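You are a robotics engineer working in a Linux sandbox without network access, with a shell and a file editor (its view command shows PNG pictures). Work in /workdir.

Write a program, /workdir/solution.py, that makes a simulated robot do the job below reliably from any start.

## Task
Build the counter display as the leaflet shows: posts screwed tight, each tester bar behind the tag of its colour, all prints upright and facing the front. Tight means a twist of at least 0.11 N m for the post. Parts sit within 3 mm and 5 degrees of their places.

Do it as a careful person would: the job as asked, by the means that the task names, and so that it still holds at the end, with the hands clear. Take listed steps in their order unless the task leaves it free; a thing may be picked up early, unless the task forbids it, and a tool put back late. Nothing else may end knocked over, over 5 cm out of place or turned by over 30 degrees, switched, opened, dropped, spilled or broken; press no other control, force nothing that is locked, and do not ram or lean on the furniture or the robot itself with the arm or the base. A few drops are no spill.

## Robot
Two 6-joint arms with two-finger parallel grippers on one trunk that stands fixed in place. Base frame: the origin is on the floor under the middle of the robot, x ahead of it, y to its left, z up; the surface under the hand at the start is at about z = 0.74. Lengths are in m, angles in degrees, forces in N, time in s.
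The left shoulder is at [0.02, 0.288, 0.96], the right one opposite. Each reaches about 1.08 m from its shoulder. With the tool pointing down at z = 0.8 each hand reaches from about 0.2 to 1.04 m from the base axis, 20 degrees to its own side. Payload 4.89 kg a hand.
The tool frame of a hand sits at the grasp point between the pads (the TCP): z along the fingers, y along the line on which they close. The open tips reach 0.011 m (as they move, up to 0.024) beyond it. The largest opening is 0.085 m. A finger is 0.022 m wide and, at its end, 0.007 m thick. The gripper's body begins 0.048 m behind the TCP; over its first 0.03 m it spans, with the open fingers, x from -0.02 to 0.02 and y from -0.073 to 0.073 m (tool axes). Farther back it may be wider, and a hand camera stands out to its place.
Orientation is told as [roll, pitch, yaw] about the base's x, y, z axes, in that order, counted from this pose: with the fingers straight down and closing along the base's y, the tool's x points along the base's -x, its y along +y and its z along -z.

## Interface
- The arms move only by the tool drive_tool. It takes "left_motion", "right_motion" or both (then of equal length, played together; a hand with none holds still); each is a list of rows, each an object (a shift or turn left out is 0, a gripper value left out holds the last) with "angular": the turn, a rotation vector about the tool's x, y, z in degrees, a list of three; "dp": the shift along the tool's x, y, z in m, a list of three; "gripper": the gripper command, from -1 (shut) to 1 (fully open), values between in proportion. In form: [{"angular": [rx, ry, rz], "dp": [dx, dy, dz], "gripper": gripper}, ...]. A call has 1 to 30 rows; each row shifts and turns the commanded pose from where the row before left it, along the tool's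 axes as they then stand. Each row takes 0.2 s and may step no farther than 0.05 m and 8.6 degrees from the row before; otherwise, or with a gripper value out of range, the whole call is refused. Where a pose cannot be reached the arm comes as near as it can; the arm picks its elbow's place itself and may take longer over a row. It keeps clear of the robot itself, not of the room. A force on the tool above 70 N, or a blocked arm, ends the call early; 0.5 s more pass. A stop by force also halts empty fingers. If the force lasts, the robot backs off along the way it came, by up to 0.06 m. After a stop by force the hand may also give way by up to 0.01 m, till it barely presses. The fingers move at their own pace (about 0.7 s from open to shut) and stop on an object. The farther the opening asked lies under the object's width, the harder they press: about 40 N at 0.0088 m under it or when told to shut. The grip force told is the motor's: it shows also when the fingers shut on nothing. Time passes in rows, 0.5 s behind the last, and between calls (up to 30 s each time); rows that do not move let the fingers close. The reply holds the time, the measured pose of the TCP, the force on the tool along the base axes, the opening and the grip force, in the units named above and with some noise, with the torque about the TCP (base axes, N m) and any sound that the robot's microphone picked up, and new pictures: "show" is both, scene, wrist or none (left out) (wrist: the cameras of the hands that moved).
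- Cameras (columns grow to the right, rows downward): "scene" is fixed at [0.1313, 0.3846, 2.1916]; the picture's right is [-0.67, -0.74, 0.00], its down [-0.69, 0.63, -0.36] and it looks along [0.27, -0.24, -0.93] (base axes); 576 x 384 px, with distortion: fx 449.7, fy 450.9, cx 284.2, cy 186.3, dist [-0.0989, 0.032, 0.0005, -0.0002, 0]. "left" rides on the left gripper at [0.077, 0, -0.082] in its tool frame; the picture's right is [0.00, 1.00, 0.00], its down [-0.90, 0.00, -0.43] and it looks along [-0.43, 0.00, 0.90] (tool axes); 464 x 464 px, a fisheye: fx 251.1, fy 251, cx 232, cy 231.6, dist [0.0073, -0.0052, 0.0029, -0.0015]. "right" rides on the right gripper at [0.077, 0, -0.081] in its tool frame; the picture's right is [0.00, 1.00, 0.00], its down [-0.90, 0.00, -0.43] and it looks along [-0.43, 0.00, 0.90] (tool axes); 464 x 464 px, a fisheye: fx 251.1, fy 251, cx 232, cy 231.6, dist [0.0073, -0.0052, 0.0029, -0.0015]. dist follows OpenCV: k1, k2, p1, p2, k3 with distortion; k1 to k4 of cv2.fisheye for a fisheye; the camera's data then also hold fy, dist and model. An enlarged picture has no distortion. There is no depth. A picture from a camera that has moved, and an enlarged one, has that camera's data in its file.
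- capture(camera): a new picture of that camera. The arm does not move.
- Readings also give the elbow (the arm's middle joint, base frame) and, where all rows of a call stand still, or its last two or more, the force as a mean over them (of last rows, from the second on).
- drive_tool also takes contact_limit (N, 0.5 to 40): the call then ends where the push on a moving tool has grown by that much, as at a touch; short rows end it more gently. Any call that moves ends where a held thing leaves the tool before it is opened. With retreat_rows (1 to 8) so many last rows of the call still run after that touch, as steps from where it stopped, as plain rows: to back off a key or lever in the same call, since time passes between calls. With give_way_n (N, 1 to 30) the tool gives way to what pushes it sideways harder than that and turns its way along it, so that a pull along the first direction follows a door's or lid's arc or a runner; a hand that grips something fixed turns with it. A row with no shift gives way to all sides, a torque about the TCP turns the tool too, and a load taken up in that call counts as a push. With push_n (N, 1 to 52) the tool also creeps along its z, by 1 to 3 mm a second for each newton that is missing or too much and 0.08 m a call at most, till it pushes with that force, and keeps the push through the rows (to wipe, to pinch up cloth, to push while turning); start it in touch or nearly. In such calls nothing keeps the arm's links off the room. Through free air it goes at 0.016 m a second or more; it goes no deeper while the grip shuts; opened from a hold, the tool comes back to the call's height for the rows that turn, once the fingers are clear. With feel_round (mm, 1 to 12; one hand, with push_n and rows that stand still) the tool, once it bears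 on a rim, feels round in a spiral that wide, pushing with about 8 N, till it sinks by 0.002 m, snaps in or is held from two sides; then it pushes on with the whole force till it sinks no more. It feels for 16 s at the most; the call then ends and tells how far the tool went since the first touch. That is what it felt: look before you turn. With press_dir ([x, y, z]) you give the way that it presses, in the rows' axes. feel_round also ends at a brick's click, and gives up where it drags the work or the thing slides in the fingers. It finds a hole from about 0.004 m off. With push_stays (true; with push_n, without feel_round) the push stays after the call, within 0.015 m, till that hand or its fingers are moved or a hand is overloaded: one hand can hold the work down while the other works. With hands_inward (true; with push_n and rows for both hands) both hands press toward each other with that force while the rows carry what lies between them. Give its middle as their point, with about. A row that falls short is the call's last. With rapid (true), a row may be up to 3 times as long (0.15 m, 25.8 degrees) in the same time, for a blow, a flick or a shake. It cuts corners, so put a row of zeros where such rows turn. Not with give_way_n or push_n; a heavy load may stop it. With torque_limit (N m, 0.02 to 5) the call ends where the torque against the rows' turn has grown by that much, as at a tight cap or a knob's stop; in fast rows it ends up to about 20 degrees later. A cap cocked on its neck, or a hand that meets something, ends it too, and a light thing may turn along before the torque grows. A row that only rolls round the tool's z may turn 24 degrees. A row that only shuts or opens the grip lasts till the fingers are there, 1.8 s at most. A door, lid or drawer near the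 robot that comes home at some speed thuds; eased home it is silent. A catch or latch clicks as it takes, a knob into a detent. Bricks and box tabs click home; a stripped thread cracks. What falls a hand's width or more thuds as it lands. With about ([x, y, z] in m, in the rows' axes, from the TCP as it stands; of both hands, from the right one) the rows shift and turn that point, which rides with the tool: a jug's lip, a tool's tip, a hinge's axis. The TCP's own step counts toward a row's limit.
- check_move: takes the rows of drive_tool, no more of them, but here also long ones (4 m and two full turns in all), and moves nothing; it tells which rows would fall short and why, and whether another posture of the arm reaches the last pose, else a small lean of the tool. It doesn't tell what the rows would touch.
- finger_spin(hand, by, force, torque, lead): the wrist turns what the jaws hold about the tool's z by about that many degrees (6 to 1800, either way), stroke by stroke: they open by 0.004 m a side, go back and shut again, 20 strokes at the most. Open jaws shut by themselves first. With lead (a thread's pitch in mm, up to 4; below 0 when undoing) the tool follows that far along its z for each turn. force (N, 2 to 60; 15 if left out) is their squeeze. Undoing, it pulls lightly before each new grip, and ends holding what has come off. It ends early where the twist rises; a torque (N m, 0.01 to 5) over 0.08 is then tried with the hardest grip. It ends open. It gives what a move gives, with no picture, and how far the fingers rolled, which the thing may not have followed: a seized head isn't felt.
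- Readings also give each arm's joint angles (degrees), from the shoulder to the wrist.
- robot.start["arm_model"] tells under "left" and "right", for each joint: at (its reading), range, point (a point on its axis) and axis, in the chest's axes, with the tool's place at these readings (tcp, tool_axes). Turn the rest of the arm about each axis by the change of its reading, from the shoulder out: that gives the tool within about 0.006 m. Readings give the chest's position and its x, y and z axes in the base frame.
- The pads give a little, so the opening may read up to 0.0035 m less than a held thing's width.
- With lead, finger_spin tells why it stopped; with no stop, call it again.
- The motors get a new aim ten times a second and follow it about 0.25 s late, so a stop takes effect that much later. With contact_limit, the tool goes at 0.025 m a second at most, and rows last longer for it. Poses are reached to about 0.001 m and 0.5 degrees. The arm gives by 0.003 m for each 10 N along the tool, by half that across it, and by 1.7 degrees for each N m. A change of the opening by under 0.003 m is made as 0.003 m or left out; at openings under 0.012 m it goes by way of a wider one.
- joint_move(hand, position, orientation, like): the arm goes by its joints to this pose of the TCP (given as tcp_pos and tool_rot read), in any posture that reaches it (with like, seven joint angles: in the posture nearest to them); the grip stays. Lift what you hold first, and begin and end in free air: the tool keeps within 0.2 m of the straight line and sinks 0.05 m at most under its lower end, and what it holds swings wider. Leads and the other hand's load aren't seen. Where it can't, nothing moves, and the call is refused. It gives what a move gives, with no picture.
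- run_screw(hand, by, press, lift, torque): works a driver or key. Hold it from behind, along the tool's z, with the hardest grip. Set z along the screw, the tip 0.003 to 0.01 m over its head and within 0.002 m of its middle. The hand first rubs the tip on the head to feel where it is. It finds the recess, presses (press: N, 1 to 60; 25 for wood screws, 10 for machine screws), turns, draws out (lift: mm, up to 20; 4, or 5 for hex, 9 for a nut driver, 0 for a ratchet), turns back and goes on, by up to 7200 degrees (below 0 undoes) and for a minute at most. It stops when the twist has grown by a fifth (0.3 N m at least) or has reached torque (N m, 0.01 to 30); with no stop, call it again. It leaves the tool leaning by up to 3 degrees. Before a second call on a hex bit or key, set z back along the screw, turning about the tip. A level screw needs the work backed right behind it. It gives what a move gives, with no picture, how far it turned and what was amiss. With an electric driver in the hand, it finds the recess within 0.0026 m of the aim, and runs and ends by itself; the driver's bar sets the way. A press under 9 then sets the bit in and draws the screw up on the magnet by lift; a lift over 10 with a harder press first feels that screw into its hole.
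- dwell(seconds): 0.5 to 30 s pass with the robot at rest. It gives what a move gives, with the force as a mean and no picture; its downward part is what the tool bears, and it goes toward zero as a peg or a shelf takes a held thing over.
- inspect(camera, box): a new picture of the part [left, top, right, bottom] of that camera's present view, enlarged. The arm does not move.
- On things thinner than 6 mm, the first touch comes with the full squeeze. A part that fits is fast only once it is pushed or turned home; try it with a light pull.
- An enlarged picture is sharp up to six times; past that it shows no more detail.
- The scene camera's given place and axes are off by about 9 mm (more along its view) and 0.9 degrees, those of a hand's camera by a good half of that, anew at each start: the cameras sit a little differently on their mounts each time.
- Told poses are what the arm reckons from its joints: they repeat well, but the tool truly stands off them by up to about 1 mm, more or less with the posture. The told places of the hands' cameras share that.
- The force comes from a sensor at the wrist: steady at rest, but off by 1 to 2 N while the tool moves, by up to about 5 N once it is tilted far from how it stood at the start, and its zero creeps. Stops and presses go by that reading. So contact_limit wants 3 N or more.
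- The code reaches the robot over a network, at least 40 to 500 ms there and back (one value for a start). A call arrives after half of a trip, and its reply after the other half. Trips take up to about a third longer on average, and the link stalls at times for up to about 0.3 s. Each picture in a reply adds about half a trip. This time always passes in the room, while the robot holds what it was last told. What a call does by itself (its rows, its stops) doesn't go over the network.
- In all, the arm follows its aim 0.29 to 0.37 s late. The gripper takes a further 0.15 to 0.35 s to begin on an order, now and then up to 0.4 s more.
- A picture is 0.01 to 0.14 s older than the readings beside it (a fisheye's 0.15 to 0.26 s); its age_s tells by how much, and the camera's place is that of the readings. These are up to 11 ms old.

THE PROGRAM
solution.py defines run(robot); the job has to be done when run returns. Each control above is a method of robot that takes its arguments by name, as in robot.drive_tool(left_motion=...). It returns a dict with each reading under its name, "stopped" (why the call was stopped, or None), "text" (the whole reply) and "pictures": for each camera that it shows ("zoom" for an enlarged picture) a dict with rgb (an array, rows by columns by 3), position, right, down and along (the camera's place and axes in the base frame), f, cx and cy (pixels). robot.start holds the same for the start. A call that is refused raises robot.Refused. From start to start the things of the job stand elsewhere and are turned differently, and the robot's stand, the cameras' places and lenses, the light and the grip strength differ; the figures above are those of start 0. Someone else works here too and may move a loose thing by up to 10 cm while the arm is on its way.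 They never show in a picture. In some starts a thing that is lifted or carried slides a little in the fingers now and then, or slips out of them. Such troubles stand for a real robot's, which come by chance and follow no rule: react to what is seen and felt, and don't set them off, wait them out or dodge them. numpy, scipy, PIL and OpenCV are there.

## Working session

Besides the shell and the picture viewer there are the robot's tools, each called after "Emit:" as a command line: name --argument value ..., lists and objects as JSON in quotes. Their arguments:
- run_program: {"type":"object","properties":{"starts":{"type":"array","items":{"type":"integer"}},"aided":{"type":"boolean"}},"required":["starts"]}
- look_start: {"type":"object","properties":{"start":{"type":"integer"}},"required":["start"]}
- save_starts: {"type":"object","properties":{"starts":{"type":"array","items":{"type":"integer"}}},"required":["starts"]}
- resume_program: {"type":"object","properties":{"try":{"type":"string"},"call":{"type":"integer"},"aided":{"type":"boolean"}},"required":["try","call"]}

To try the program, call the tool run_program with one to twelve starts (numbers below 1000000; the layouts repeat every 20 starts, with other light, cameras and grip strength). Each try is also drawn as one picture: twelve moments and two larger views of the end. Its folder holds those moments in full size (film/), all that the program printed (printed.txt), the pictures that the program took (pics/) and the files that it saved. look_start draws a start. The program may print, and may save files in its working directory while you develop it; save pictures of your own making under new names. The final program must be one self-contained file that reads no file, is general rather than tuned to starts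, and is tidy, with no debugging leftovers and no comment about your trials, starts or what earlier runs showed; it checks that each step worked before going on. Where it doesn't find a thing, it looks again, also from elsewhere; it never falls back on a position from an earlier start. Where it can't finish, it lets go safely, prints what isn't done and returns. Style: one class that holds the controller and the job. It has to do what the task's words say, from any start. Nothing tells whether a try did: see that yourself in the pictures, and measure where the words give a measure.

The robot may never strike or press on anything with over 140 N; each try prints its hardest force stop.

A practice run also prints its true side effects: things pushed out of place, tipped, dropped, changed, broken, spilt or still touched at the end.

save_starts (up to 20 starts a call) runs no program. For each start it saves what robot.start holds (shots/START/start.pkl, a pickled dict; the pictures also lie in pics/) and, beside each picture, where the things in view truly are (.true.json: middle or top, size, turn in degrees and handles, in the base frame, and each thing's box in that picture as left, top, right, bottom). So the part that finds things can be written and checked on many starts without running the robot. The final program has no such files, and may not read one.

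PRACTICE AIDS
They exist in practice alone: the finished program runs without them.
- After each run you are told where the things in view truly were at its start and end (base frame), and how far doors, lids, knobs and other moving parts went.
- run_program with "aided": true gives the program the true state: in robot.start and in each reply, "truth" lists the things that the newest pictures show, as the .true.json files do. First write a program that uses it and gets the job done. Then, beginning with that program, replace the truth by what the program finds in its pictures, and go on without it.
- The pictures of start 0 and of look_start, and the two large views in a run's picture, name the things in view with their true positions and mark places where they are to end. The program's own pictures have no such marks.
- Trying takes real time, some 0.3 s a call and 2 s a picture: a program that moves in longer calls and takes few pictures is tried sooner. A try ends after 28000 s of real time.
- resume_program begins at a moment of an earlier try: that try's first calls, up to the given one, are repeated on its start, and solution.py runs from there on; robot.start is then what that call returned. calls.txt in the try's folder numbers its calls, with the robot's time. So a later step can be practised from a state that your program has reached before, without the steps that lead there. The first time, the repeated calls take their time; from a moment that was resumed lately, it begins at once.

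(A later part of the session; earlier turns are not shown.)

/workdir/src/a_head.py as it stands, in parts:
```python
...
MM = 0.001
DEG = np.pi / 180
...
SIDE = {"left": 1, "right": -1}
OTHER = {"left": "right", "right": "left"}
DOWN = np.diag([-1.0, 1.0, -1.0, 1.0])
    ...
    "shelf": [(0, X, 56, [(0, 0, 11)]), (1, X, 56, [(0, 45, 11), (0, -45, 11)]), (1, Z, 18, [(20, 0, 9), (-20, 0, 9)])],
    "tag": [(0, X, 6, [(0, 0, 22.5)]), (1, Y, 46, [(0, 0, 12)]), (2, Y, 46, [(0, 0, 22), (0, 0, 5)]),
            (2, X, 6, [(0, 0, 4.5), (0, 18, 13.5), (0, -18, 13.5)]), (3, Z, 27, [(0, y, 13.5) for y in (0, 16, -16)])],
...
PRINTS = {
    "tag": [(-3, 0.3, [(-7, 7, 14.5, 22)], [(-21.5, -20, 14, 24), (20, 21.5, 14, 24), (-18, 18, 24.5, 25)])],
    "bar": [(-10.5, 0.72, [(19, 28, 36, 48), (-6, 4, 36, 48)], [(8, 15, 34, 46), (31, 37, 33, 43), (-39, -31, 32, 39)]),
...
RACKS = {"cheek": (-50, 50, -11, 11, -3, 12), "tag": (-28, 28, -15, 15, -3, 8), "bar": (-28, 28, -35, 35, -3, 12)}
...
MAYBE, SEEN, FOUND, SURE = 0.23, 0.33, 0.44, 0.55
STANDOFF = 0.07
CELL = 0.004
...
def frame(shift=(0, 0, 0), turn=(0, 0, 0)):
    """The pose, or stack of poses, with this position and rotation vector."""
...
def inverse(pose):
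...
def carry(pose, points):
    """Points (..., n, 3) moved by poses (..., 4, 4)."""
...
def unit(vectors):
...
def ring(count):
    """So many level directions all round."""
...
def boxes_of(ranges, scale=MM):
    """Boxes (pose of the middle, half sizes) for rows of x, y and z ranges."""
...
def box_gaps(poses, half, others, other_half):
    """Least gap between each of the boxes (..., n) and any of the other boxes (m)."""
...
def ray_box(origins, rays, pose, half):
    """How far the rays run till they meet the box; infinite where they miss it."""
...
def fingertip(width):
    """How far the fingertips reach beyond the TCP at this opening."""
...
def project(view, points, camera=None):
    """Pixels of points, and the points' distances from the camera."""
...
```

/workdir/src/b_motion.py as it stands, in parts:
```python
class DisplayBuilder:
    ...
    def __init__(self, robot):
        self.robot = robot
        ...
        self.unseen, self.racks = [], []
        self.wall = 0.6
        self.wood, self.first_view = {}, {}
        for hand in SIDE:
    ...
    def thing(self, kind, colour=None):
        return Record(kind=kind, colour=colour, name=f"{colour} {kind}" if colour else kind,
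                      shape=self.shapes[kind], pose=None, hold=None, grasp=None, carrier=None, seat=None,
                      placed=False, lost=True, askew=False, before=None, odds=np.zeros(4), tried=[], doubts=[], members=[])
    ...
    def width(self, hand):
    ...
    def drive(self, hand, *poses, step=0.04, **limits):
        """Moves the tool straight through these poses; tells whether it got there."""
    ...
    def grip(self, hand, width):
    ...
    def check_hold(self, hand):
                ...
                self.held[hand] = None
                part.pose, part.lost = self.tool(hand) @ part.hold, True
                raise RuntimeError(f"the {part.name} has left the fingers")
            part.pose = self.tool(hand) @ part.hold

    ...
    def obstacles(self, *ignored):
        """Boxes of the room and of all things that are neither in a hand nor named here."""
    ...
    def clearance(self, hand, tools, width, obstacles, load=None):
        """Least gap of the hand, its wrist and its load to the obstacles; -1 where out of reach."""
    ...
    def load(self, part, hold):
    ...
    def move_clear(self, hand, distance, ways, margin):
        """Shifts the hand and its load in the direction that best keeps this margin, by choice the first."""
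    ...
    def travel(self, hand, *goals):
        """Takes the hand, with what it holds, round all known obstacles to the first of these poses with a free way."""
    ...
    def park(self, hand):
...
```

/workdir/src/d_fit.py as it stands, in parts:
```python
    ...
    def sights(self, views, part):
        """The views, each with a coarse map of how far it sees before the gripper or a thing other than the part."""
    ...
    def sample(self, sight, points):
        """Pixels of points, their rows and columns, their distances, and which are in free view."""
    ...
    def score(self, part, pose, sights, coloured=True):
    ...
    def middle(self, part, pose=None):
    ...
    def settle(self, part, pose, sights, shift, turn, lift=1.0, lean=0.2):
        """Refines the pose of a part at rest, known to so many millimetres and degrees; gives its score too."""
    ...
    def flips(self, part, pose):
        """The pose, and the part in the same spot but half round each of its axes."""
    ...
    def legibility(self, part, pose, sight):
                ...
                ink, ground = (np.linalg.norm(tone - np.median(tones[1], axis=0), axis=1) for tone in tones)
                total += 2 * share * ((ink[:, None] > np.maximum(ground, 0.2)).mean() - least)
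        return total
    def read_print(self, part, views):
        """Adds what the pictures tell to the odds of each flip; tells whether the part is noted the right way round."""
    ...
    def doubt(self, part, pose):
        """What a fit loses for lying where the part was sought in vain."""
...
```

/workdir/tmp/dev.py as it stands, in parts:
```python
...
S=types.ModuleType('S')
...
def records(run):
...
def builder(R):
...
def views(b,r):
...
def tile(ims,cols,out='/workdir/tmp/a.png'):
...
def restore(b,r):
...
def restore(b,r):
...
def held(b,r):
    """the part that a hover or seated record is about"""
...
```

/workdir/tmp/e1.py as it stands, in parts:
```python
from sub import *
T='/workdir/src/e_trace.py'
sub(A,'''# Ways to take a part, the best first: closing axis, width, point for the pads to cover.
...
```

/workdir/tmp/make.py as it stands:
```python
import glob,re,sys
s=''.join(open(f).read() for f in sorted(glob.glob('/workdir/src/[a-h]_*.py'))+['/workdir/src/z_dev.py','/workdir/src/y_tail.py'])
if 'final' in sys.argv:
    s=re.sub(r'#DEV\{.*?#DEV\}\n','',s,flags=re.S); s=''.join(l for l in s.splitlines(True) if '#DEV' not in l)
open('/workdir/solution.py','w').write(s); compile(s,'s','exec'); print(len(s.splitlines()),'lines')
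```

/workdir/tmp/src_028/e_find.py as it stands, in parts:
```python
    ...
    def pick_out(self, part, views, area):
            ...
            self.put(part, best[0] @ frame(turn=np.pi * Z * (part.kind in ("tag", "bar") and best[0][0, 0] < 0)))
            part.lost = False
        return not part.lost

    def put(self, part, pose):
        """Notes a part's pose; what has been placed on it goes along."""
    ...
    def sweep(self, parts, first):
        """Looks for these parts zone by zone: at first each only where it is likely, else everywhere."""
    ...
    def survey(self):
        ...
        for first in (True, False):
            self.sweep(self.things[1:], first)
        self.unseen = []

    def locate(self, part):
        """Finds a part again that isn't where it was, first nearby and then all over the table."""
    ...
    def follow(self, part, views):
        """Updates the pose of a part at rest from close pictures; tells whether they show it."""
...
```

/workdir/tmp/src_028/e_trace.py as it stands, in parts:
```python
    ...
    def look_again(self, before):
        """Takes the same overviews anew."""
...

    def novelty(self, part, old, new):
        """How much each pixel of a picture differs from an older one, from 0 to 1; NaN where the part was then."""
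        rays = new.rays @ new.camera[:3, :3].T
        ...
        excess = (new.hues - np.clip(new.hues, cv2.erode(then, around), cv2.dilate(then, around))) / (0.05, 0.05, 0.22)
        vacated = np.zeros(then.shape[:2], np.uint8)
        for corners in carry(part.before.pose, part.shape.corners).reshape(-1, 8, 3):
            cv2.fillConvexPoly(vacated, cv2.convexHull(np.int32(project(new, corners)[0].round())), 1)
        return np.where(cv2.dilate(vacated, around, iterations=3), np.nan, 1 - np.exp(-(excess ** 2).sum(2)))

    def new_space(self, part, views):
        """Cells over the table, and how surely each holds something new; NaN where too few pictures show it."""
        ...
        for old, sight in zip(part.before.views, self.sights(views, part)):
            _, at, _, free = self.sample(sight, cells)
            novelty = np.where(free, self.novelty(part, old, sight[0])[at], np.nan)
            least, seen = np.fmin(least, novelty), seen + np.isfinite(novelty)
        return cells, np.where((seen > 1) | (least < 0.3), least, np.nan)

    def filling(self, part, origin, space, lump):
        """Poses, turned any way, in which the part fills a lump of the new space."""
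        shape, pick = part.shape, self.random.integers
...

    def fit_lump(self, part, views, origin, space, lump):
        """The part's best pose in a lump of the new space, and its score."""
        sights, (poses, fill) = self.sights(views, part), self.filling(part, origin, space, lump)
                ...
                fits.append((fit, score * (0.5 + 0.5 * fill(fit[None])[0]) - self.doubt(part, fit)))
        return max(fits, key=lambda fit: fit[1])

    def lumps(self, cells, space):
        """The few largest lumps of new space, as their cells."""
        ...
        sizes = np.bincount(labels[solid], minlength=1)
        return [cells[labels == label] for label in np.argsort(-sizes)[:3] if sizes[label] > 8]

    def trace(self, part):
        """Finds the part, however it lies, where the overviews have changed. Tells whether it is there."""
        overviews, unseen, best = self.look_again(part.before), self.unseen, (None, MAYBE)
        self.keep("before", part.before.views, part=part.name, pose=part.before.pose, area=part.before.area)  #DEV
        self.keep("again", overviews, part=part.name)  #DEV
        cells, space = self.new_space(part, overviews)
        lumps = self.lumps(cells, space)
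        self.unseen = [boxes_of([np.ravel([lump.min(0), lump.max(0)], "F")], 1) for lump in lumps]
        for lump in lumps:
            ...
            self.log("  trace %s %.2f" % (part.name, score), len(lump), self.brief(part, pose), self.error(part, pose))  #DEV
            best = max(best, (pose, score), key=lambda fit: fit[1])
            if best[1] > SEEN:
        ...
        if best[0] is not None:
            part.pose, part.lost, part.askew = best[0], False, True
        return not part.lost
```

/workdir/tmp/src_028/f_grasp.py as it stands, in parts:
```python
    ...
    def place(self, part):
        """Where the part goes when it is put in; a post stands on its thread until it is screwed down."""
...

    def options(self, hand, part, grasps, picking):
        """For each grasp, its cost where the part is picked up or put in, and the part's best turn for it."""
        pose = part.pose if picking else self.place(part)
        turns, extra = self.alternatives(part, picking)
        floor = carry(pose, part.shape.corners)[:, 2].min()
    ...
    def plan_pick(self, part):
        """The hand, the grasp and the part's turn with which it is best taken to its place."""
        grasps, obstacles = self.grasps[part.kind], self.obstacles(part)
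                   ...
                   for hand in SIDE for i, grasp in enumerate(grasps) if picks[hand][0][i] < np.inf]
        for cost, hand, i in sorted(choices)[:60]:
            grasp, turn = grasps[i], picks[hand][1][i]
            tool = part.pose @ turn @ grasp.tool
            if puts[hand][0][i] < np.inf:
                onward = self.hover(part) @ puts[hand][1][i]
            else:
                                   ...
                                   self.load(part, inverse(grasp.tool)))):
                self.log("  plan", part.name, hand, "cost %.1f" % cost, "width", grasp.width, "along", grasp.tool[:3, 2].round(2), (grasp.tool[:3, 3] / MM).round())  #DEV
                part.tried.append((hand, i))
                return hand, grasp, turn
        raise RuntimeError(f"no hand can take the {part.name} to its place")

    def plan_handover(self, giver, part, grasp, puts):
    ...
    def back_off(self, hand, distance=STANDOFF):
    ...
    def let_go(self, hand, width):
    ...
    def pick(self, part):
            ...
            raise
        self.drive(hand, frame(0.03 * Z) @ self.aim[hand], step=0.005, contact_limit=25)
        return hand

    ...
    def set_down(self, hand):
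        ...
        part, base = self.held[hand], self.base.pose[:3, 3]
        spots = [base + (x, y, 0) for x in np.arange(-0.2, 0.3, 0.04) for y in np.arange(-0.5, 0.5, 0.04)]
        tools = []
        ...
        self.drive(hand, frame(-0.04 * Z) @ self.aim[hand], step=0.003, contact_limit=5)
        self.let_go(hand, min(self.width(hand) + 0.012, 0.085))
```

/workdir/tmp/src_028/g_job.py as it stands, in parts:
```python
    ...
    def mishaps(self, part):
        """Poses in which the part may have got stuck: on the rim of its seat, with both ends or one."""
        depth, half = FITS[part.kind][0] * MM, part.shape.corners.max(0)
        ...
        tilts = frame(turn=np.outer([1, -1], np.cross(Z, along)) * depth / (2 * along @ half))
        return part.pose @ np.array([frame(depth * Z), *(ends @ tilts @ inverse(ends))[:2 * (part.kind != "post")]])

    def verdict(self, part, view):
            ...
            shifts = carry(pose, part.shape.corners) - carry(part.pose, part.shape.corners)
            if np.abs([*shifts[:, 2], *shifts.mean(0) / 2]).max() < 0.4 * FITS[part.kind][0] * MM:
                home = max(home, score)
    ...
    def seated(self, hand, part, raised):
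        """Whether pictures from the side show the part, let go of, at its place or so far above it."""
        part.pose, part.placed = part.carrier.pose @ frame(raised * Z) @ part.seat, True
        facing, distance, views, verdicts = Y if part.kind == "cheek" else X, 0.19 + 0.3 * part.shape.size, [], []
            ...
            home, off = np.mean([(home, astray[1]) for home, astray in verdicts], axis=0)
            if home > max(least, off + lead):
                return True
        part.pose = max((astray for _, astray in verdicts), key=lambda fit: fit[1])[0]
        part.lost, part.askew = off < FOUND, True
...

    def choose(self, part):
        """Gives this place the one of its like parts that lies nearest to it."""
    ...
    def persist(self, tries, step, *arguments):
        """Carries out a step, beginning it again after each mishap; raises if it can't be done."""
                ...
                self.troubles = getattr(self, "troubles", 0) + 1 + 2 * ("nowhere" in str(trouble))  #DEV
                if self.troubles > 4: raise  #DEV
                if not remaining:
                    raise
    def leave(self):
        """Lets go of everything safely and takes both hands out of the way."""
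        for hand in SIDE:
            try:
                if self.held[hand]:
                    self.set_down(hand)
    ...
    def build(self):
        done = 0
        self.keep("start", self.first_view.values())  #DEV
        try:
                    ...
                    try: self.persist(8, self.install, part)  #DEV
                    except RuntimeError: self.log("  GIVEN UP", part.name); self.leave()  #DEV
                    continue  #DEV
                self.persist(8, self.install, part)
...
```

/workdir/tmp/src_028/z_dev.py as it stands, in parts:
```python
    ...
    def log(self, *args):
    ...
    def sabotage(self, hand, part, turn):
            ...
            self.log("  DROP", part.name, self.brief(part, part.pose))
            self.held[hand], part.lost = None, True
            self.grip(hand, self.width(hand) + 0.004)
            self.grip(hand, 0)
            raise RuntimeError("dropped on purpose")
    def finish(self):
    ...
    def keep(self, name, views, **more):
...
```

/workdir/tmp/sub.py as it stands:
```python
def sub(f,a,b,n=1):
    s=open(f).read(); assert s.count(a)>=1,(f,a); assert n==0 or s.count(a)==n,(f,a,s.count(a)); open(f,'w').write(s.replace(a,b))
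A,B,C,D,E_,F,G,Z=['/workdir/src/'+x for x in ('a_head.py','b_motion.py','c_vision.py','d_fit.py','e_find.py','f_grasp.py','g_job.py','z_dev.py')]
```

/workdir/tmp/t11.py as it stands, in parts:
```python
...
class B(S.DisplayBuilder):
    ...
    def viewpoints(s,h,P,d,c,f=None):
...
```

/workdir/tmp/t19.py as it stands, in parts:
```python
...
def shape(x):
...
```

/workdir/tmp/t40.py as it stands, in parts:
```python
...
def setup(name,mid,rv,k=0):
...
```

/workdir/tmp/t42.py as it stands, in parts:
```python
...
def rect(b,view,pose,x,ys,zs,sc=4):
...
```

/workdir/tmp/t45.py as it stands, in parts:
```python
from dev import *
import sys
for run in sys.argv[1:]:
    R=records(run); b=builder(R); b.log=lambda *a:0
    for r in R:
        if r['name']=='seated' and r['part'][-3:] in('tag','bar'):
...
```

```bash
cd /workdir/tmp; sed -i 's/np.maximum(ground, 0.2))/np.maximum(ground, 0.33))/; s/(-7, 7, 14.5, 22)/(-7, 7, 15.5, 22)/' ../src/d_fit.py ../src/a_head.py; python t45.py 028_start101 027_start96 027_start97 027_start85 027_start99 026_start73 | grep "oat\|101\|rose bar"; cat > t46.py <<'EOF'
from dev import *
from t42 import rect
R=records('028_start101'); b=builder(R); b.log=lambda *a:0
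r=[r for r in R if r['name']=='seated' and r['part']=='oat tag'][0]
p=held(b,r); V=views(b,r); s=b.sights(V,p)[0]; b.follow(p.carrier,V); p.pose=b.settle(p,p.pose,[s],1,1,1,1)[0]
tile([rect(b,V[0],p.pose,-3,(31,-31),(32,-4),8)],1)
EOF
python t46.py
```

```text
028_start101 rose tag [1.21 0.   0.   0.  ] 0.59
028_start101 oat tag [-0.57  0.    0.    0.  ] 0.75
028_start101 mint bar [ 0.07 -0.25 -0.62 -0.32] 0.49
028_start101 mint bar [-0.43 -0.1  -0.75 -0.37] 0.75
028_start101 mint bar [-0.52 -0.25 -0.79 -0.26] 0.33
028_start101 mint bar [ 0.55 -0.58 -0.68 -0.27] 0.59
028_start101 rose bar [ 0.24 -0.49 -0.81 -0.52] 0.76
028_start101 rose bar [ 0.1  -0.81 -0.73 -0.96] 0.45
028_start101 rose bar [ 0.28 -0.75 -0.7  -0.84] 0.61
028_start101 rose bar [ 0.5  -0.71 -0.76 -0.35] 0.60
028_start101 charcoal bar [ 0.55 -0.56 -0.32 -0.24] 0.78
028_start101 oat bar [-0.52  0.09 -0.53 -0.24] 0.74
027_start96 oat tag [0.66 0.   0.   0.  ] 0.72
027_start96 rose bar [ 0.5  -0.65 -0.89 -0.38] 0.73
027_start96 oat bar [ 0.53 -0.48 -0.93 -0.44] 0.73
027_start97 oat tag [0.7 0.  0.  0. ] 0.72
027_start97 rose bar [ 0.56 -0.65 -0.88 -0.46] 0.75
027_start97 oat bar [ 0.53 -0.62 -0.94 -0.49] 0.72
027_start97 oat bar [ 0.28 -0.74 -0.8  -0.73] 0.40
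027_start85 oat tag [0.66 0.   0.   0.  ] 0.72
027_start85 rose bar [ 0.47 -0.46 -0.85 -0.41] 0.73
027_start85 oat bar [ 0.42 -0.69 -0.83 -0.34] 0.73
027_start99 oat tag [0.69 0.   0.   0.  ] 0.73
027_start99 rose bar [ 0.53 -0.52 -0.65 -0.34] 0.75
027_start99 oat bar [ 0.54 -0.52 -0.9  -0.25] 0.74
026_start73 oat tag [0.66 0.   0.   0.  ] 0.71
026_start73 rose bar [ 0.47 -0.7  -0.75 -0.35] 0.73
026_start73 oat bar [ 0.44 -0.78 -0.85 -0.36] 0.73
026_start73 oat bar [ 0.42 -0.78 -0.81 -0.46] 0.73
```

View /workdir/tmp/a.png

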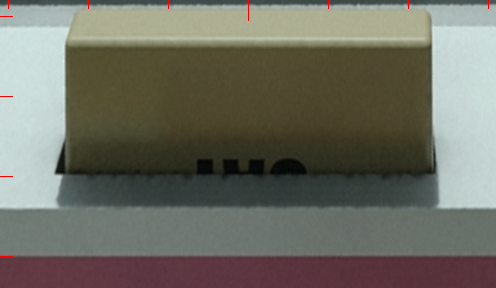

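```bash
cd /workdir/tmp; cat > e3.py <<'EOF'
from sub import *
T='/workdir/src/e_trace.py'
# racks
sub(E_,'''            self.sweep(self.things[1:], first)
        self.unseen = []
''','''            self.sweep(self.things[1:], first)
        racked = [(p.pose, *boxes_of([RACKS[p.kind]])) for p in self.things if p.kind in RACKS and not p.lost]
        self.unseen, self.racks = [], [(pose @ box, half) for pose, box, half in racked if pose[2, 2] > 0.9]
''')
sub(E_,'''            part.lost = False
        return not part.lost

    def put(''','''            part.lost, part.odds = False, np.array([0, -0.2, -0.3, -0.3])
        return not part.lost

    def put(''')
# trace
sub(T,'''    def novelty(self, part, old, new):
        """How much each pixel of a picture differs from an older one, from 0 to 1; NaN where the part was then."""''','''    def novelty(self, old, new):
        """How much each pixel of a picture differs from an older one, from 0 to 1."""''')
sub(T,'''        vacated = np.zeros(then.shape[:2], np.uint8)
        for corners in carry(part.before.pose, part.shape.corners).reshape(-1, 8, 3):
            cv2.fillConvexPoly(vacated, cv2.convexHull(np.int32(project(new, corners)[0].round())), 1)
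        return np.where(cv2.dilate(vacated, around, iterations=3), np.nan, 1 - np.exp(-(excess ** 2).sum(2)))
''','''        return 1 - np.exp(-(excess ** 2).sum(2))

    def unmoved(self, part, views):
        """Whether the overviews are as before where the part stood then."""
        changes = []
        for old, sight in zip(part.before.views, self.sights(views, part)):
            _, at, _, free = self.sample(sight, carry(part.before.pose, part.shape.spot))
            changes.extend(self.novelty(old, sight[0])[at][free])
        self.log("  unmoved", len(changes), np.mean(changes).round(2))  #DEV
        return len(changes) > 50 and np.mean(changes) < 0.2 and not self.doubt(part, part.before.pose)
''')
sub(T,'''            _, at, _, free = self.sample(sight, cells)
            novelty = np.where(free, self.novelty(part, old, sight[0])[at], np.nan)
''','''            _, at, _, free = self.sample(sight, cells)
            vacated = np.zeros(old.rgb.shape[:2], np.uint8)
            for corners in carry(part.before.pose, part.shape.corners).reshape(-1, 8, 3):
                cv2.fillConvexPoly(vacated, cv2.convexHull(np.int32(project(sight[0], corners)[0].round())), 1)
            free &= cv2.dilate(vacated, np.ones((7, 7)))[at] == 0
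            novelty = np.where(free, self.novelty(old, sight[0])[at], np.nan)
''')
sub(T,'''    def fit_lump(self, part, views, origin, space, lump):
        """The part's best pose in a lump of the new space, and its score."""''','''    def upset(self, part, pose):
        """From 0 to 1, how far a pose is turned from the part's last known one."""
        kept = (pose[:3, :3] * part.pose[:3, :3]).sum(0)
        return (1 - kept[2]) / 2 if part.kind == "post" else (3 - kept.sum()) / 4

    def fit_lump(self, part, views, origin, space, lump):
        """The part's best pose in a lump of the new space, and its score."""''')
sub(T,'''        return max(fits, key=lambda fit: fit[1])

    def lumps(self, cells, space):''','''        return max(fits, key=lambda fit: fit[1] - (0.12 if part.kind == "shelf" else 0.05) * self.upset(part, fit[0]))

    def lumps(self, part, cells, space):''')
sub(T,'''        return [cells[labels == label] for label in np.argsort(-sizes)[:3] if sizes[label] > 8]''',
'''        least = 20 + 0.05 * np.prod(2 * part.shape.boxes[1] / CELL, axis=1).sum()
        return [cells[labels == label] for label in np.argsort(-sizes)[:3] if sizes[label] > least]''')
sub(T,'''self.look_again(part.before), self.unseen, (None, MAYBE)''','''self.look_again(part.before), self.unseen, (None, MAYBE, [])''')
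sub(T,'''        cells, space = self.new_space(part, overviews)
        lumps = self.lumps(cells, space)
''','''        if self.unmoved(part, overviews):
            part.pose, part.lost = part.before.pose, False
            return True
        cells, space = self.new_space(part, overviews)
        lumps = self.lumps(part, cells, space)
''')
sub(T,'''best = max(best, (pose, score), key=lambda fit: fit[1])''','''best = max(best, (pose, score, views), key=lambda fit: fit[1])''')
sub(T,'''            part.pose, part.lost, part.askew = best[0], False, True
''','''            part.odds = np.array([-0.3 * self.upset(part, pose) for pose in self.flips(part, best[0])])
            part.pose, part.lost, part.askew = best[0], False, True
            self.read_print(part, best[2])
''')
# plan_pick
sub(F,'''        """The hand, the grasp and the part's turn with which it is best taken to its place."""''','''        """The hand, the grasp and the part's turn with which it is best taken to its place, or else to a freer spot."""''')
sub(F,'''        for cost, hand, i in sorted(choices)[:60]:
            grasp, turn = grasps[i], picks[hand][1][i]
            tool = part.pose @ turn @ grasp.tool
            if puts[hand][0][i] < np.inf:
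''','''        for aside, (cost, hand, i) in itertools.product((False, True), sorted(choices)[:60]):
            grasp, turn = grasps[i], picks[hand][1][i]
            tool = part.pose @ turn @ grasp.tool
            if aside:
                onward = frame(0.05 * Z) @ part.pose @ turn
            elif puts[hand][0][i] < np.inf:
''')
sub(F,'''"cost %.1f" % cost, "width"''','''"cost %.1f" % cost, "ASIDE" * aside, "width"''')
sub(F,'''        raise RuntimeError(f"no hand can take the {part.name} to its place")
''','''        self.drag(part)
        raise RuntimeError(f"no hand could take the {part.name} where it lay")

    def plan_drag(self, part):
        """A hand, the pose in which its shut jaws bear on the part, and a shift that makes the part fit to be taken."""
        obstacles, (boxes, half) = self.obstacles(part), self.load(part, part.pose)
        above = boxes[np.prod(half, axis=1).argmax(), :3, 3] + Z
        spot = above - Z * min(ray_box(above, -Z, box, size) for box, size in zip(boxes, half))
        leans = frame(turn=np.vstack([0 * Z, 15 * DEG * ring(8), 30 * DEG * ring(8)]))
        tools = (leans[:, None] @ frame(turn=np.arange(24)[:, None] * 15 * DEG * Z) @ DOWN).reshape(-1, 4, 4)
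        tools = frame(spot - (fingertip(0) + 0.01 * (1 - tools[:, 2, 2] ** 2)[:, None]) * tools[:, :3, 2]) @ tools
        for length, way in itertools.product((0.015, 0.03, 0.05, 0.08, 0.12), ring(16)):
            steps = frame(np.linspace(0, length, 7)[:, None] * way + 0.004 * Z)
            gaps = box_gaps(steps[:, None] @ boxes, half, *obstacles).min(1)
            if gaps.min() < min(gaps[0], 0) - 2 * MM:
                continue
            moved = Record(**{**vars(part), "pose": frame(1.0 * length * way) @ part.pose})
            for hand in sorted(SIDE, key=lambda hand: -SIDE[hand] * spot[1]):
                path = [step @ tools for step in steps[::2]] + [tools @ frame(-STANDOFF * Z)]
                free = np.min([self.clearance(hand, poses, 0, obstacles) for poses in path], axis=0)
                if free.max() > MM and self.options(hand, moved, self.grasps[part.kind], True, obstacles)[0].min() < 8:
                    return hand, tools[np.argmax(np.minimum(free, 0.005) - 0.01 * tools[:, 2, 2] - (free < MM))], length * way
        raise RuntimeError(f"no hand can get at the {part.name}")

    def drag(self, part):
        """Draws a part that the jaws can't get round into the open, under their tips."""
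        hand, tool, shift = self.plan_drag(part)
        self.log("  DRAG", part.name, hand, (shift / MM).round(), tool[:3, 2].round(2))  #DEV
        self.park(OTHER[hand])
        self.grip(hand, 0)
        self.travel(hand, tool @ frame(-STANDOFF * Z))
        self.drive(hand, tool @ frame(-0.015 * Z), tool @ frame(0.012 * Z), step=0.003, contact_limit=5)
        self.drive(hand, frame(1.15 * shift) @ self.aim[hand], step=0.003, push_n=6)
        self.back_off(hand)
        part.pose, part.lost = frame(shift) @ part.pose, True
''')
sub(F,"frame(1.0 * length * way)","frame(length * way)")
sub(F,'''    def options(self, hand, part, grasps, picking):
        """For each grasp, its cost where the part is picked up or put in, and the part's best turn for it."""
        pose = part.pose if picking else self.place(part)
''','''    def options(self, hand, part, grasps, picking, shift=0 * Z):
        """For each grasp, its cost where the part is picked up or put in, and the part's best turn for it."""
        pose = frame(shift) @ part.pose if picking else self.place(part)
''')
sub(F,'''            moved = Record(**{**vars(part), "pose": frame(length * way) @ part.pose})
''','')
sub(F,"self.options(hand, moved, self.grasps[part.kind], True, obstacles)","self.options(hand, part, self.grasps[part.kind], True, length * way)")
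sub(F,'''        self.drive(hand, frame(0.03 * Z) @ self.aim[hand], step=0.005, contact_limit=25)
''','''        self.move_clear(hand, 0.03, unit(np.vstack([Z, Z + ring(8), Z + 3 * ring(8)])) if part.askew else Z[None], 0)
''')
sub(F,"np.arange(-0.2, 0.3, 0.04) for y in np.arange(-0.5, 0.5, 0.04)","np.arange(-0.08, 0.3, 0.04) for y in np.arange(-0.4, 0.5, 0.04)")
sub(F,'''        self.let_go(hand, min(self.width(hand) + 0.012, 0.085))
''','''        self.let_go(hand, min(self.width(hand) + 0.012, 0.085))
        part.askew = True
''')
# job
sub(G,'''        """Poses in which the part may have got stuck: on the rim of its seat, with both ends or one."""''','''        """Poses in which the part may be amiss: on the rim of its seat with both ends or one, or back to front."""''')
sub(G,'''        return part.pose @ np.array([frame(depth * Z), *(ends @ tilts @ inverse(ends))[:2 * (part.kind != "post")]])''',
'''        cocked = list(ends @ tilts @ inverse(ends)) * (part.kind != "post")
        backward = [frame(turn=np.pi * Z)] * (part.kind in ("shelf", "header"))
        return part.pose @ np.array([frame(depth * Z)] + cocked + backward)''')
sub(G,"np.abs([*shifts[:, 2], *shifts.mean(0) / 2]).max()","np.abs([*shifts[:, 2], *shifts.mean(0) / 2, shifts.max() / 8 * (part.kind != \"post\")]).max()")
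sub(G,'''            if home > max(least, off + lead):
                return True
''','''            if home > max(least, off + lead):
                return self.read_print(part, views)
''')
sub(G,'''    def choose(self, part):''','''    def review(self):
        """Looks once more at the parts that a falling one may have knocked out of their seats."""
        for part in self.things[1:]:
            if part.placed and part.kind not in ("cheek", "post"):
                hand = "left" if part.pose[1, 3] > 0 else "right"
                part.placed = self.seated(hand, part, 0)

    def choose(self, part):''')
s=open(G).read()
i=s.index("        done = 0\n"); j=s.index("        self.leave()\n        self.finish()")
s=s[:i]+'''        waiting = self.things[1:]
        self.keep("start", self.first_view.values())  #DEV
        try:
            self.persist(3, self.find_base)
            self.persist(3, self.survey)
            for _ in range(2 * len(waiting)):
                if not waiting:
                    return
                self.log("==", waiting[0].name)  #DEV
                self.choose(waiting[0])
                self.persist(10, self.install, waiting[0])
                done = waiting.pop(0)
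                if done.askew:
                    self.persist(3, self.review)
                    waiting = [part for part in self.things[1:] if not part.placed]
                    waiting = [part for part in waiting if not getattr(part, "given_up", 0)]  #DEV
            raise RuntimeError("parts keep leaving their seats")
        except (RuntimeError, self.robot.Refused) as trouble:
            print(f"Stopped: {trouble}. Not done:", ", ".join(part.name for part in waiting))
        finally:
            self.leave()
            self.finish()  #DEV
'''
open(G,'w').write(s)
sub(G,'''                if self.troubles > 4: raise  #DEV
''','''                if self.troubles > 5 and self.DROP and step == self.install and arguments[0].kind in ("tag", "bar", "post"):  #DEV
                    self.log("  GIVEN UP", arguments[0].name); arguments[0].given_up = 1; self.troubles = 0; return self.leave()  #DEV
                if self.troubles > 7: raise  #DEV
''')
EOF
python e3.py; cat > t47.py <<'EOF'
from t40 import *
for a in [('mint tag',(539.5,-50.9,751),(-14.2,89.3,-13.7)),('charcoal tag',(419.5,-192.7,751.9),(67.5,62.8,-67.5)),('header',(599.6,60.1,803.7),(0.1,.1,.5)),('header',(599.6,129,803.7),(0.1,.1,.5))]:
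    r=[r for r in R if r['name']=='approach'][0]; restore(b,r); 
    racked=[(p.pose,*S.boxes_of([S.RACKS[p.kind]])) for p in b.things if p.kind in S.RACKS]; b.racks=[(p@x,h) for p,x,h in racked]
    p=setup(*a); print(p.name,len(b.grasps[p.kind]))
    b.drag=lambda p:0
    t=time.time()
    try: b.plan_pick(p)
    except RuntimeError as e: print(e)
    print('%.1fs'%(time.time()-t)); t=time.time()
    try: h,tool,sh=b.plan_drag(p); print('drag',h,tool[:3,2],tool[:3,1],tool[:3,3],sh*1000)
    except RuntimeError as e: print(e)
    print('%.1fs'%(time.time()-t))
print({k:len(v) for k,v in b.grasps.items()})
EOF
time python t47.py
```

```text
mint tag 1440
  plan mint tag right cost 13.0  width 0.027 along [0.97 0.26 0.  ] [-22.  -6.  14.]
0.9s
drag right [ 0.26 -0.   -0.97] [-0.93  0.26 -0.25] [ 0.53 -0.05  0.78] [-15.   0.   0.]
0.7s
charcoal tag 1440
no hand could take the charcoal tag where it lay
0.5s
drag right [ 0.    0.26 -0.97] [-1.  0.  0.] [ 0.42 -0.2   0.78] [-13.86  -5.74  -0.  ]
1.0s
header 362
no hand could take the header where it lay
0.8s
drag left [-0.35 -0.35 -0.87] [ 0.88  0.18 -0.43] [0.61 0.07 0.87] [ -0. -15.  -0.]
0.9s
header 362
no hand could take the header where it lay
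0.3s
no hand can get at the header
2.5s
{'cheek': 551, 'post': 324, 'shelf': 364, 'tag': 1440, 'bar': 824, 'header': 362}
real	0m10.095s
user	0m9.673s
sys	0m0.591s
```

```bash
cd /workdir/tmp; cat > e4.py <<'EOF'
from sub import *
sub(A,"(2, Y, 46, [(0, 0, 22), (0, 0, 5)])","(2, Y, 46, [(0, 0, z) for z in (4, 17, 22)])")
s=open(F).read()
i=s.index("    def plan_drag("); j=s.index("    def drag(")
s=s[:i]+'''    def plan_drag(self, part):
        """A hand, the pose in which its shut jaws bear on the part, and a shift that makes the part fit to be taken."""
        obstacles, (boxes, half) = self.obstacles(part), self.load(part, part.pose)
        bulk = np.prod(half, axis=1).argmax()
        run = boxes[bulk, :3, half[bulk].argmax()] * half[bulk].max()
        leans = frame(turn=np.vstack([0 * Z, 15 * DEG * ring(8), 30 * DEG * ring(8)]))
        turns = (leans[:, None] @ frame(turn=np.arange(24)[:, None] * 15 * DEG * Z) @ DOWN).reshape(-1, 4, 4)
        tips = (fingertip(0) + 0.01 * (1 - turns[:, 2:3, 2] ** 2)) * turns[:, :3, 2]
        for share, length, way in itertools.product((0, 0.7, -0.7), (0.025, 0.045, 0.07, 0.12), ring(16)):
            steps = frame(np.linspace(0, length, 7)[:, None] * way + 0.004 * Z)
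            gaps = box_gaps(steps[:, None] @ boxes, half, *obstacles).min(1)
            if gaps.min() < min(gaps[0], 0) - MM:
                continue
            above = boxes[bulk, :3, 3] + share * run + Z
            tools = frame(above - Z * min(ray_box(above, -Z, *box) for box in zip(boxes, half)) - tips) @ turns
            path = [step @ tools for step in steps[::2]] + [tools @ frame(-STANDOFF * Z)]
            for hand in sorted(SIDE, key=lambda hand: -SIDE[hand] * above[1]):
                free = np.min([self.clearance(hand, poses, 0, obstacles) for poses in path], axis=0)
                if free.max() > MM and all(self.options(hand, part, self.grasps[part.kind], True, far * way)[0].min() < 8
                                           for far in (length, length - 0.01)):
                    return hand, tools[np.argmax(np.minimum(free, 0.005) - 0.01 * turns[:, 2, 2] - (free < MM))], length * way
        raise RuntimeError(f"no hand can get at the {part.name}")

'''+s[j:]
open(F,'w').write(s)
sub(F,"frame(1.15 * shift)","frame(shift)")
sub(G,'shifts.max() / 8 * (part.kind != "post")','shifts.max() / 8')
sub(G,'''                hand = "left" if part.pose[1, 3] > 0 else "right"
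                part.placed = self.seated(hand, part, 0)
''','''                part.placed = self.seated(part.hand, part, 0)
        self.shaken = False
''')
sub(G,"part.pose, part.placed = part.carrier.pose @ frame(raised * Z) @ part.seat, True","part.pose, part.placed, part.hand = part.carrier.pose @ frame(raised * Z) @ part.seat, True, hand")
sub(G,'''                done = waiting.pop(0)
                if done.askew:
                    self.persist(3, self.review)
                    waiting = [part for part in self.things[1:] if not part.placed]
                    waiting = [part for part in waiting if not getattr(part, "given_up", 0)]  #DEV
''','''                if self.shaken:
                    self.persist(3, self.review)
                waiting = [part for part in self.things[1:] if not part.placed]
                waiting = [part for part in waiting if not getattr(part, "given_up", 0)]  #DEV
''')
sub(G,'''        for hand in SIDE:
            try:
                if self.held''','''        for hand in sorted(SIDE, key=lambda hand: self.held[hand] is not None):
            try:
                if self.held''')
sub(B,"grasp=None, carrier","grasp=None, hand=None, carrier")
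sub(B,"        self.wall = 0.6\n","        self.wall, self.shaken = 0.6, False\n")
sub(B,'''                part.pose, part.lost = self.tool(hand) @ part.hold, True
''','''                part.pose, part.lost = self.tool(hand) @ part.hold, True
                self.shaken |= np.linalg.norm((self.middle(part) - self.base.pose[:3, 3])[:2]) < 0.22
''')
sub(Z,'''            self.held[hand], part.lost = None, True
''','''            self.held[hand], part.lost = None, True
            self.shaken |= np.linalg.norm((self.middle(part) - self.base.pose[:3, 3])[:2]) < 0.22 and (part.kind == "header" or part.name == "oat tag")
''')
EOF
python e4.py; python t47.py; grep -n "shifts.max" ../src/g_job.py; cat t11.py | head -50
```

```text
mint tag 1584
  plan mint tag right cost 13.0  width 0.027 along [0.97 0.26 0.  ] [-22.  -6.  14.]
1.3s
no hand can get at the mint tag
0.1s
charcoal tag 1584
  plan charcoal tag left cost 12.0  width 0.046 along [ 0.97  0.   -0.26] [-20.   0.  22.]
0.6s
no hand can get at the charcoal tag
0.0s
header 362
no hand could take the header where it lay
1.2s
drag left [-0.5   0.   -0.87] [ 0.84  0.26 -0.48] [0.61 0.13 0.87] [ -0. -25.  -0.]
4.5s
header 362
no hand could take the header where it lay
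0.3s
no hand can get at the header
6.8s
{'cheek': 551, 'post': 324, 'shelf': 364, 'tag': 1584, 'bar': 824, 'header': 362}
87:            if np.abs([*shifts[:, 2], *shifts.mean(0) / 2, shifts.max() / 8]).max() < 0.4 * FITS[part.kind][0] * MM:
from dev import *
from mock import Mock,truth
import re
class B(S.DisplayBuilder):
    def keep(s,*a,**k): pass
    def finish(s): pass
    def error(s,*a): return ''
    def log(s,*a):
        t=' '.join(map(str,a))
        if 'plan' in t:
            m=re.search(r'plan (.*) (left|right) cost (\S+) width (\S+) along \[(.*?)\]',t); v=np.array(m[5].split(),float)
            if float(m[3])>.5 or s.verbose: s.out.append(f"{m[1]}:{m[2][0]}{m[3]}/{np.degrees(np.arccos(-v[2])):.0f}")
        elif 'TROUBLE' in t or '!stop' in t: s.out.append(t)
    def photograph(s,h,p=None): return NS(tool=s.tool(h))
    def sights(s,*a): return []
    def search(s,part,sights,area,rests):
        if part.kind=="base": return s.bp,1
        for p in s.T:
            m=s.middle(p)
            if p.name==part.name and area[0]<m[0]<area[1] and area[2]<m[1]<area[3]: s.T=[q for q in s.T if q is not p]; return p.pose,1
        return None,0
    def calibrate(s,h,c): return len(s.viewpoints(h,S.carry(s.base.pose,s.base.shape.corners),.35,c))>2
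    def refine(s,part,pose,*a): return pose,1
    def viewpoints(s,h,P,d,c,f=None):
        V=super().viewpoints(h,P,d,c,f)
        if f is not None: s.side.append('%d'%(100*abs(S.unit(P.mean(0)-S.carry(V[0].tool,S.LENS[None])[0])@f)))
        return V
    def grip(s,h,w):
        super().grip(h,w or s.want); s.robot.st[h+'_finger_force']=0 if w else 40
    def shut_on(s,h,part,g,pose): s.want=g.width; super().shut_on(h,part,g,pose)
    def hand_over(s,*a): s.out.append('HANDOVER'); super().hand_over(*a)
for i in map(int,sys.argv[1:]):
    m=Mock(i); m.Refused=KeyError; m.finger_spin=lambda **k:{**m.st,'stopped':'rose to the torque'}; t=time.time()
    b=B(m); b.verbose=0; b.out=[]; b.side=[]; b.T=true_parts(b,truth(i)); b.bp=S.frame(np.array([p for p in b.T if p.name=='oat bar'][0].truth['centre'])*[1,1,0]+[.15,.255,.74])
    b.build(); print(i,b.bp[:2,3],m.calls,m.rows,round(time.time()-t),*b.out[:12],*b.side,flush=True)
```

```bash
cd /workdir/tmp; python - <<'EOF'
from sub import *
sub(F,"(0.025, 0.045, 0.07, 0.12)","(0.015, 0.025, 0.045, 0.07, 0.12)")
sub(F,"(length, length - 0.01)","(length, 0.75 * length)")
sub('t11.py',"def viewpoints(s,h,P,d,c,f=None):\n        V=super().viewpoints(h,P,d,c,f)","def viewpoints(s,h,P,d,c,f=None,v=()):\n        V=super().viewpoints(h,P,d,c,f,v)")
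sub('t11.py',"    def sights(s,*a): return []\n","    def sights(s,*a): return []\n    DROP=0\n")
sub('t11.py',"return p.pose,1\n        return None,0","return p.pose,1\n        return None,0")
EOF
timeout 500 python t11.py 0 8 2>&1 | tail; cd ..; python tmp/make.py
```

```text
  File "all", line 1743, in build
  File "all", line 1712, in persist
  File "all", line 1677, in install
  File "all", line 1491, in pick
  File "all", line 1473, in approach
  File "all", line 1359, in plan_pick
  File "/workdir/tmp/t11.py", line 11, in log
    m=re.search(r'plan (.*) (left|right) cost (\S+) width (\S+) along \[(.*?)\]',t); v=np.array(m[5].split(),float)
                                                                                                ~^^^
TypeError: 'NoneType' object is not subscriptable
1816 lines
```

```bash
cd /workdir/tmp; sed -i 's/cost (\\S+) width/cost (\\S+) .*width/' t11.py; timeout 550 python t11.py 0 8 2>&1 | tail
```

```text
Stopped: the header is nowhere to be seen. Not done: header
0 [0.59 0.03] 460 6145 15 shelf:l0.6/0   TROUBLE the header is nowhere to be seen   TROUBLE the header is nowhere to be seen   TROUBLE the header is nowhere to be seen 72 72 72 72 72 72 83 83 83 83 83 83 83 83 83 83 83 83 74 74 74 73 73 73 73 73 73 73 73 73 73 73 73 73 73 73 73 73 73 73 73 73 73 73 73 73 73 73
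Stopped: the header is nowhere to be seen. Not done: header
8 [0.69 0.08] 450 6046 14 post:r0.6/14   TROUBLE the header is nowhere to be seen   TROUBLE the header is nowhere to be seen   TROUBLE the header is nowhere to be seen 72 72 72 72 72 72 83 83 83 83 83 83 83 83 83 83 83 83 73 73 73 73 73 73 73 73 73 73 73 73 73 73 73 73 73 73 73 73 73 73 73 73 73 73 73 73 73 73
```

Emit:
run_program --starts '[112,113]' --aided true

```text
start 112: the program ran to its end; ended at 5791 s after 1798 calls; force stops 0; side effects: show cheek was dropped, not set down; show header was dropped, not set down; show shelf was dropped, not set down; show shelf was dropped, not set down; picture: runs/029_start112/film.png
truly, at the start (base frame, m): stepped cheek middle [0.72, 0.234, 0.801], turned -89.0 degrees; stepped cheek middle [0.721, 0.187, 0.801], turned -89.0 degrees; display shelf middle [0.71, 0.429, 0.757], turned -3.0 degrees; tester soap bar middle [0.649, -0.275, 0.78], turned -90.0 degrees; scent tag middle [0.761, -0.376, 0.763], turned -90.0 degrees; tester soap bar middle [0.761, -0.275, 0.78], turned -90.0 degrees; scent tag middle [0.649, -0.376, 0.763], turned -90.0 degrees; display shelf middle [0.719, 0.308, 0.757], turned 1.0 degrees; tester soap bar middle [0.705, -0.275, 0.78], turned -90.0 degrees; scent tag middle [0.593, -0.376, 0.763], turned -90.0 degrees; tester soap bar middle [0.593, -0.275, 0.78], turned -90.0 degrees; scent tag middle [0.705, -0.376, 0.763], turned -90.0 degrees; header sign middle [0.909, -0.24, 0.785], turned -77.0 degrees; post middle [0.608, -0.443, 0.851], turned 90.0 degrees; post middle [0.688, -0.443, 0.851], turned 90.0 degrees; display base middle [0.743, -0.02, 0.756], turned -90.0 degrees
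truly, at the end (base frame, m): stepped cheek middle [0.722, -0.156, 0.797], turned -90.0 degrees; stepped cheek middle [0.721, 0.116, 0.797], turned -90.0 degrees; display shelf middle [0.757, -0.02, 0.843], turned -90.0 degrees; tester soap bar middle [0.695, 0.044, 0.81], turned -90.0 degrees; scent tag middle [0.736, -0.199, 0.749], turned 138.0 degrees; tester soap bar middle [0.697, -0.084, 0.81], turned -90.0 degrees; scent tag middle [0.684, -0.209, 0.751], turned -133.0 degrees; display shelf middle [0.685, -0.02, 0.783], turned -90.0 degrees; tester soap bar middle [0.768, 0.045, 0.87], turned -89.0 degrees; scent tag middle [0.815, -0.107, 0.761], turned -158.0 degrees; tester soap bar middle [0.522, -0.281, 0.755], turned -90.0 degrees; scent tag middle [0.737, -0.084, 0.854], turned -90.0 degrees; header sign middle [0.825, -0.02, 0.994], turned -90.0 degrees; post middle [0.825, -0.129, 0.861], turned 138.0 degrees; post middle [0.824, 0.091, 0.861], turned -164.0 degrees
truly, parts that move: room door lever turns from 0 (shut) to 40 (open) degrees: -0 at the start, -0 to -0 on the way, -0 at the end
cpu 1479 pecks 33  TROUBLE dropped on purpose  TROUBLE dropped on purpose  TROUBLE dropped on purpose  TROUBLE the post can't be lined up with its place  TROUBLE dropped on purpose  TROUBLE dropped on purpose

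start 113: the program ran to its end; ended at 5344 s after 1706 calls; force stops 0; side effects: none; picture: runs/029_start113/film.png
truly, at the start (base frame, m): stepped cheek middle [0.639, 0.267, 0.801], turned -97.0 degrees; stepped cheek middle [0.634, 0.221, 0.801], turned -97.0 degrees; display shelf middle [0.603, 0.43, 0.757], turned -176.0 degrees; tester soap bar middle [0.599, -0.275, 0.78], turned -90.0 degrees; scent tag middle [0.711, -0.376, 0.763], turned -90.0 degrees; tester soap bar middle [0.711, -0.275, 0.78], turned -90.0 degrees; scent tag middle [0.599, -0.376, 0.763], turned -90.0 degrees; display shelf middle [0.648, 0.341, 0.757], turned -7.0 degrees; tester soap bar middle [0.655, -0.275, 0.78], turned -90.0 degrees; scent tag middle [0.543, -0.376, 0.763], turned -90.0 degrees; tester soap bar middle [0.543, -0.275, 0.78], turned -90.0 degrees; scent tag middle [0.655, -0.376, 0.763], turned -90.0 degrees; header sign middle [0.867, -0.369, 0.791], turned 18.0 degrees; post middle [0.558, -0.443, 0.851], turned 90.0 degrees; post middle [0.638, -0.443, 0.851], turned 90.0 degrees; display base middle [0.693, -0.02, 0.756], turned -90.0 degrees
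truly, at the end (base frame, m): stepped cheek middle [0.671, -0.153, 0.797], turned -91.0 degrees; stepped cheek middle [0.674, 0.119, 0.797], turned -91.0 degrees; display shelf middle [0.709, -0.018, 0.843], turned -91.0 degrees; tester soap bar middle [0.856, -0.261, 0.75], turned 90.0 degrees; scent tag middle [0.616, 0.048, 0.794], turned -90.0 degrees; tester soap bar middle [0.645, -0.081, 0.81], turned -90.0 degrees; scent tag middle [0.614, -0.08, 0.794], turned -91.0 degrees; display shelf middle [0.635, -0.016, 0.783], turned -91.0 degrees; tester soap bar middle [0.643, -0.289, 0.78], turned -92.0 degrees; scent tag middle [0.69, 0.047, 0.854], turned -91.0 degrees; tester soap bar middle [0.719, -0.081, 0.87], turned -90.0 degrees; scent tag middle [0.705, -0.017, 0.761], turned -105.0 degrees; header sign middle [0.776, -0.019, 0.994], turned -91.0 degrees; post middle [0.775, -0.129, 0.861], turned 108.0 degrees; post middle [0.777, 0.091, 0.861], turned 131.0 degrees; shelf board middle [0.647, 0.335, 0.75], turned -97.0 degrees
truly, parts that move: room door lever turns from 0 (shut) to 40 (open) degrees: -0 at the start, -0 to -0 on the way, -0 at the end
cpu 1132 pecks 81  TROUBLE dropped on purpose  TROUBLE the cheek doesn't go into its seat  TROUBLE dropped on purpose  !stop right stopped in row 8 (right hand): the held thing left the tool; [0.134 0.516 -0.028] [0.001 0.005 0.498] [0.6376, -0.4288, 1.0464] [-0.1, -15.0, 32.0]  TROUBLE the post has left the fingers  TROUBLE dropped on purpose
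```

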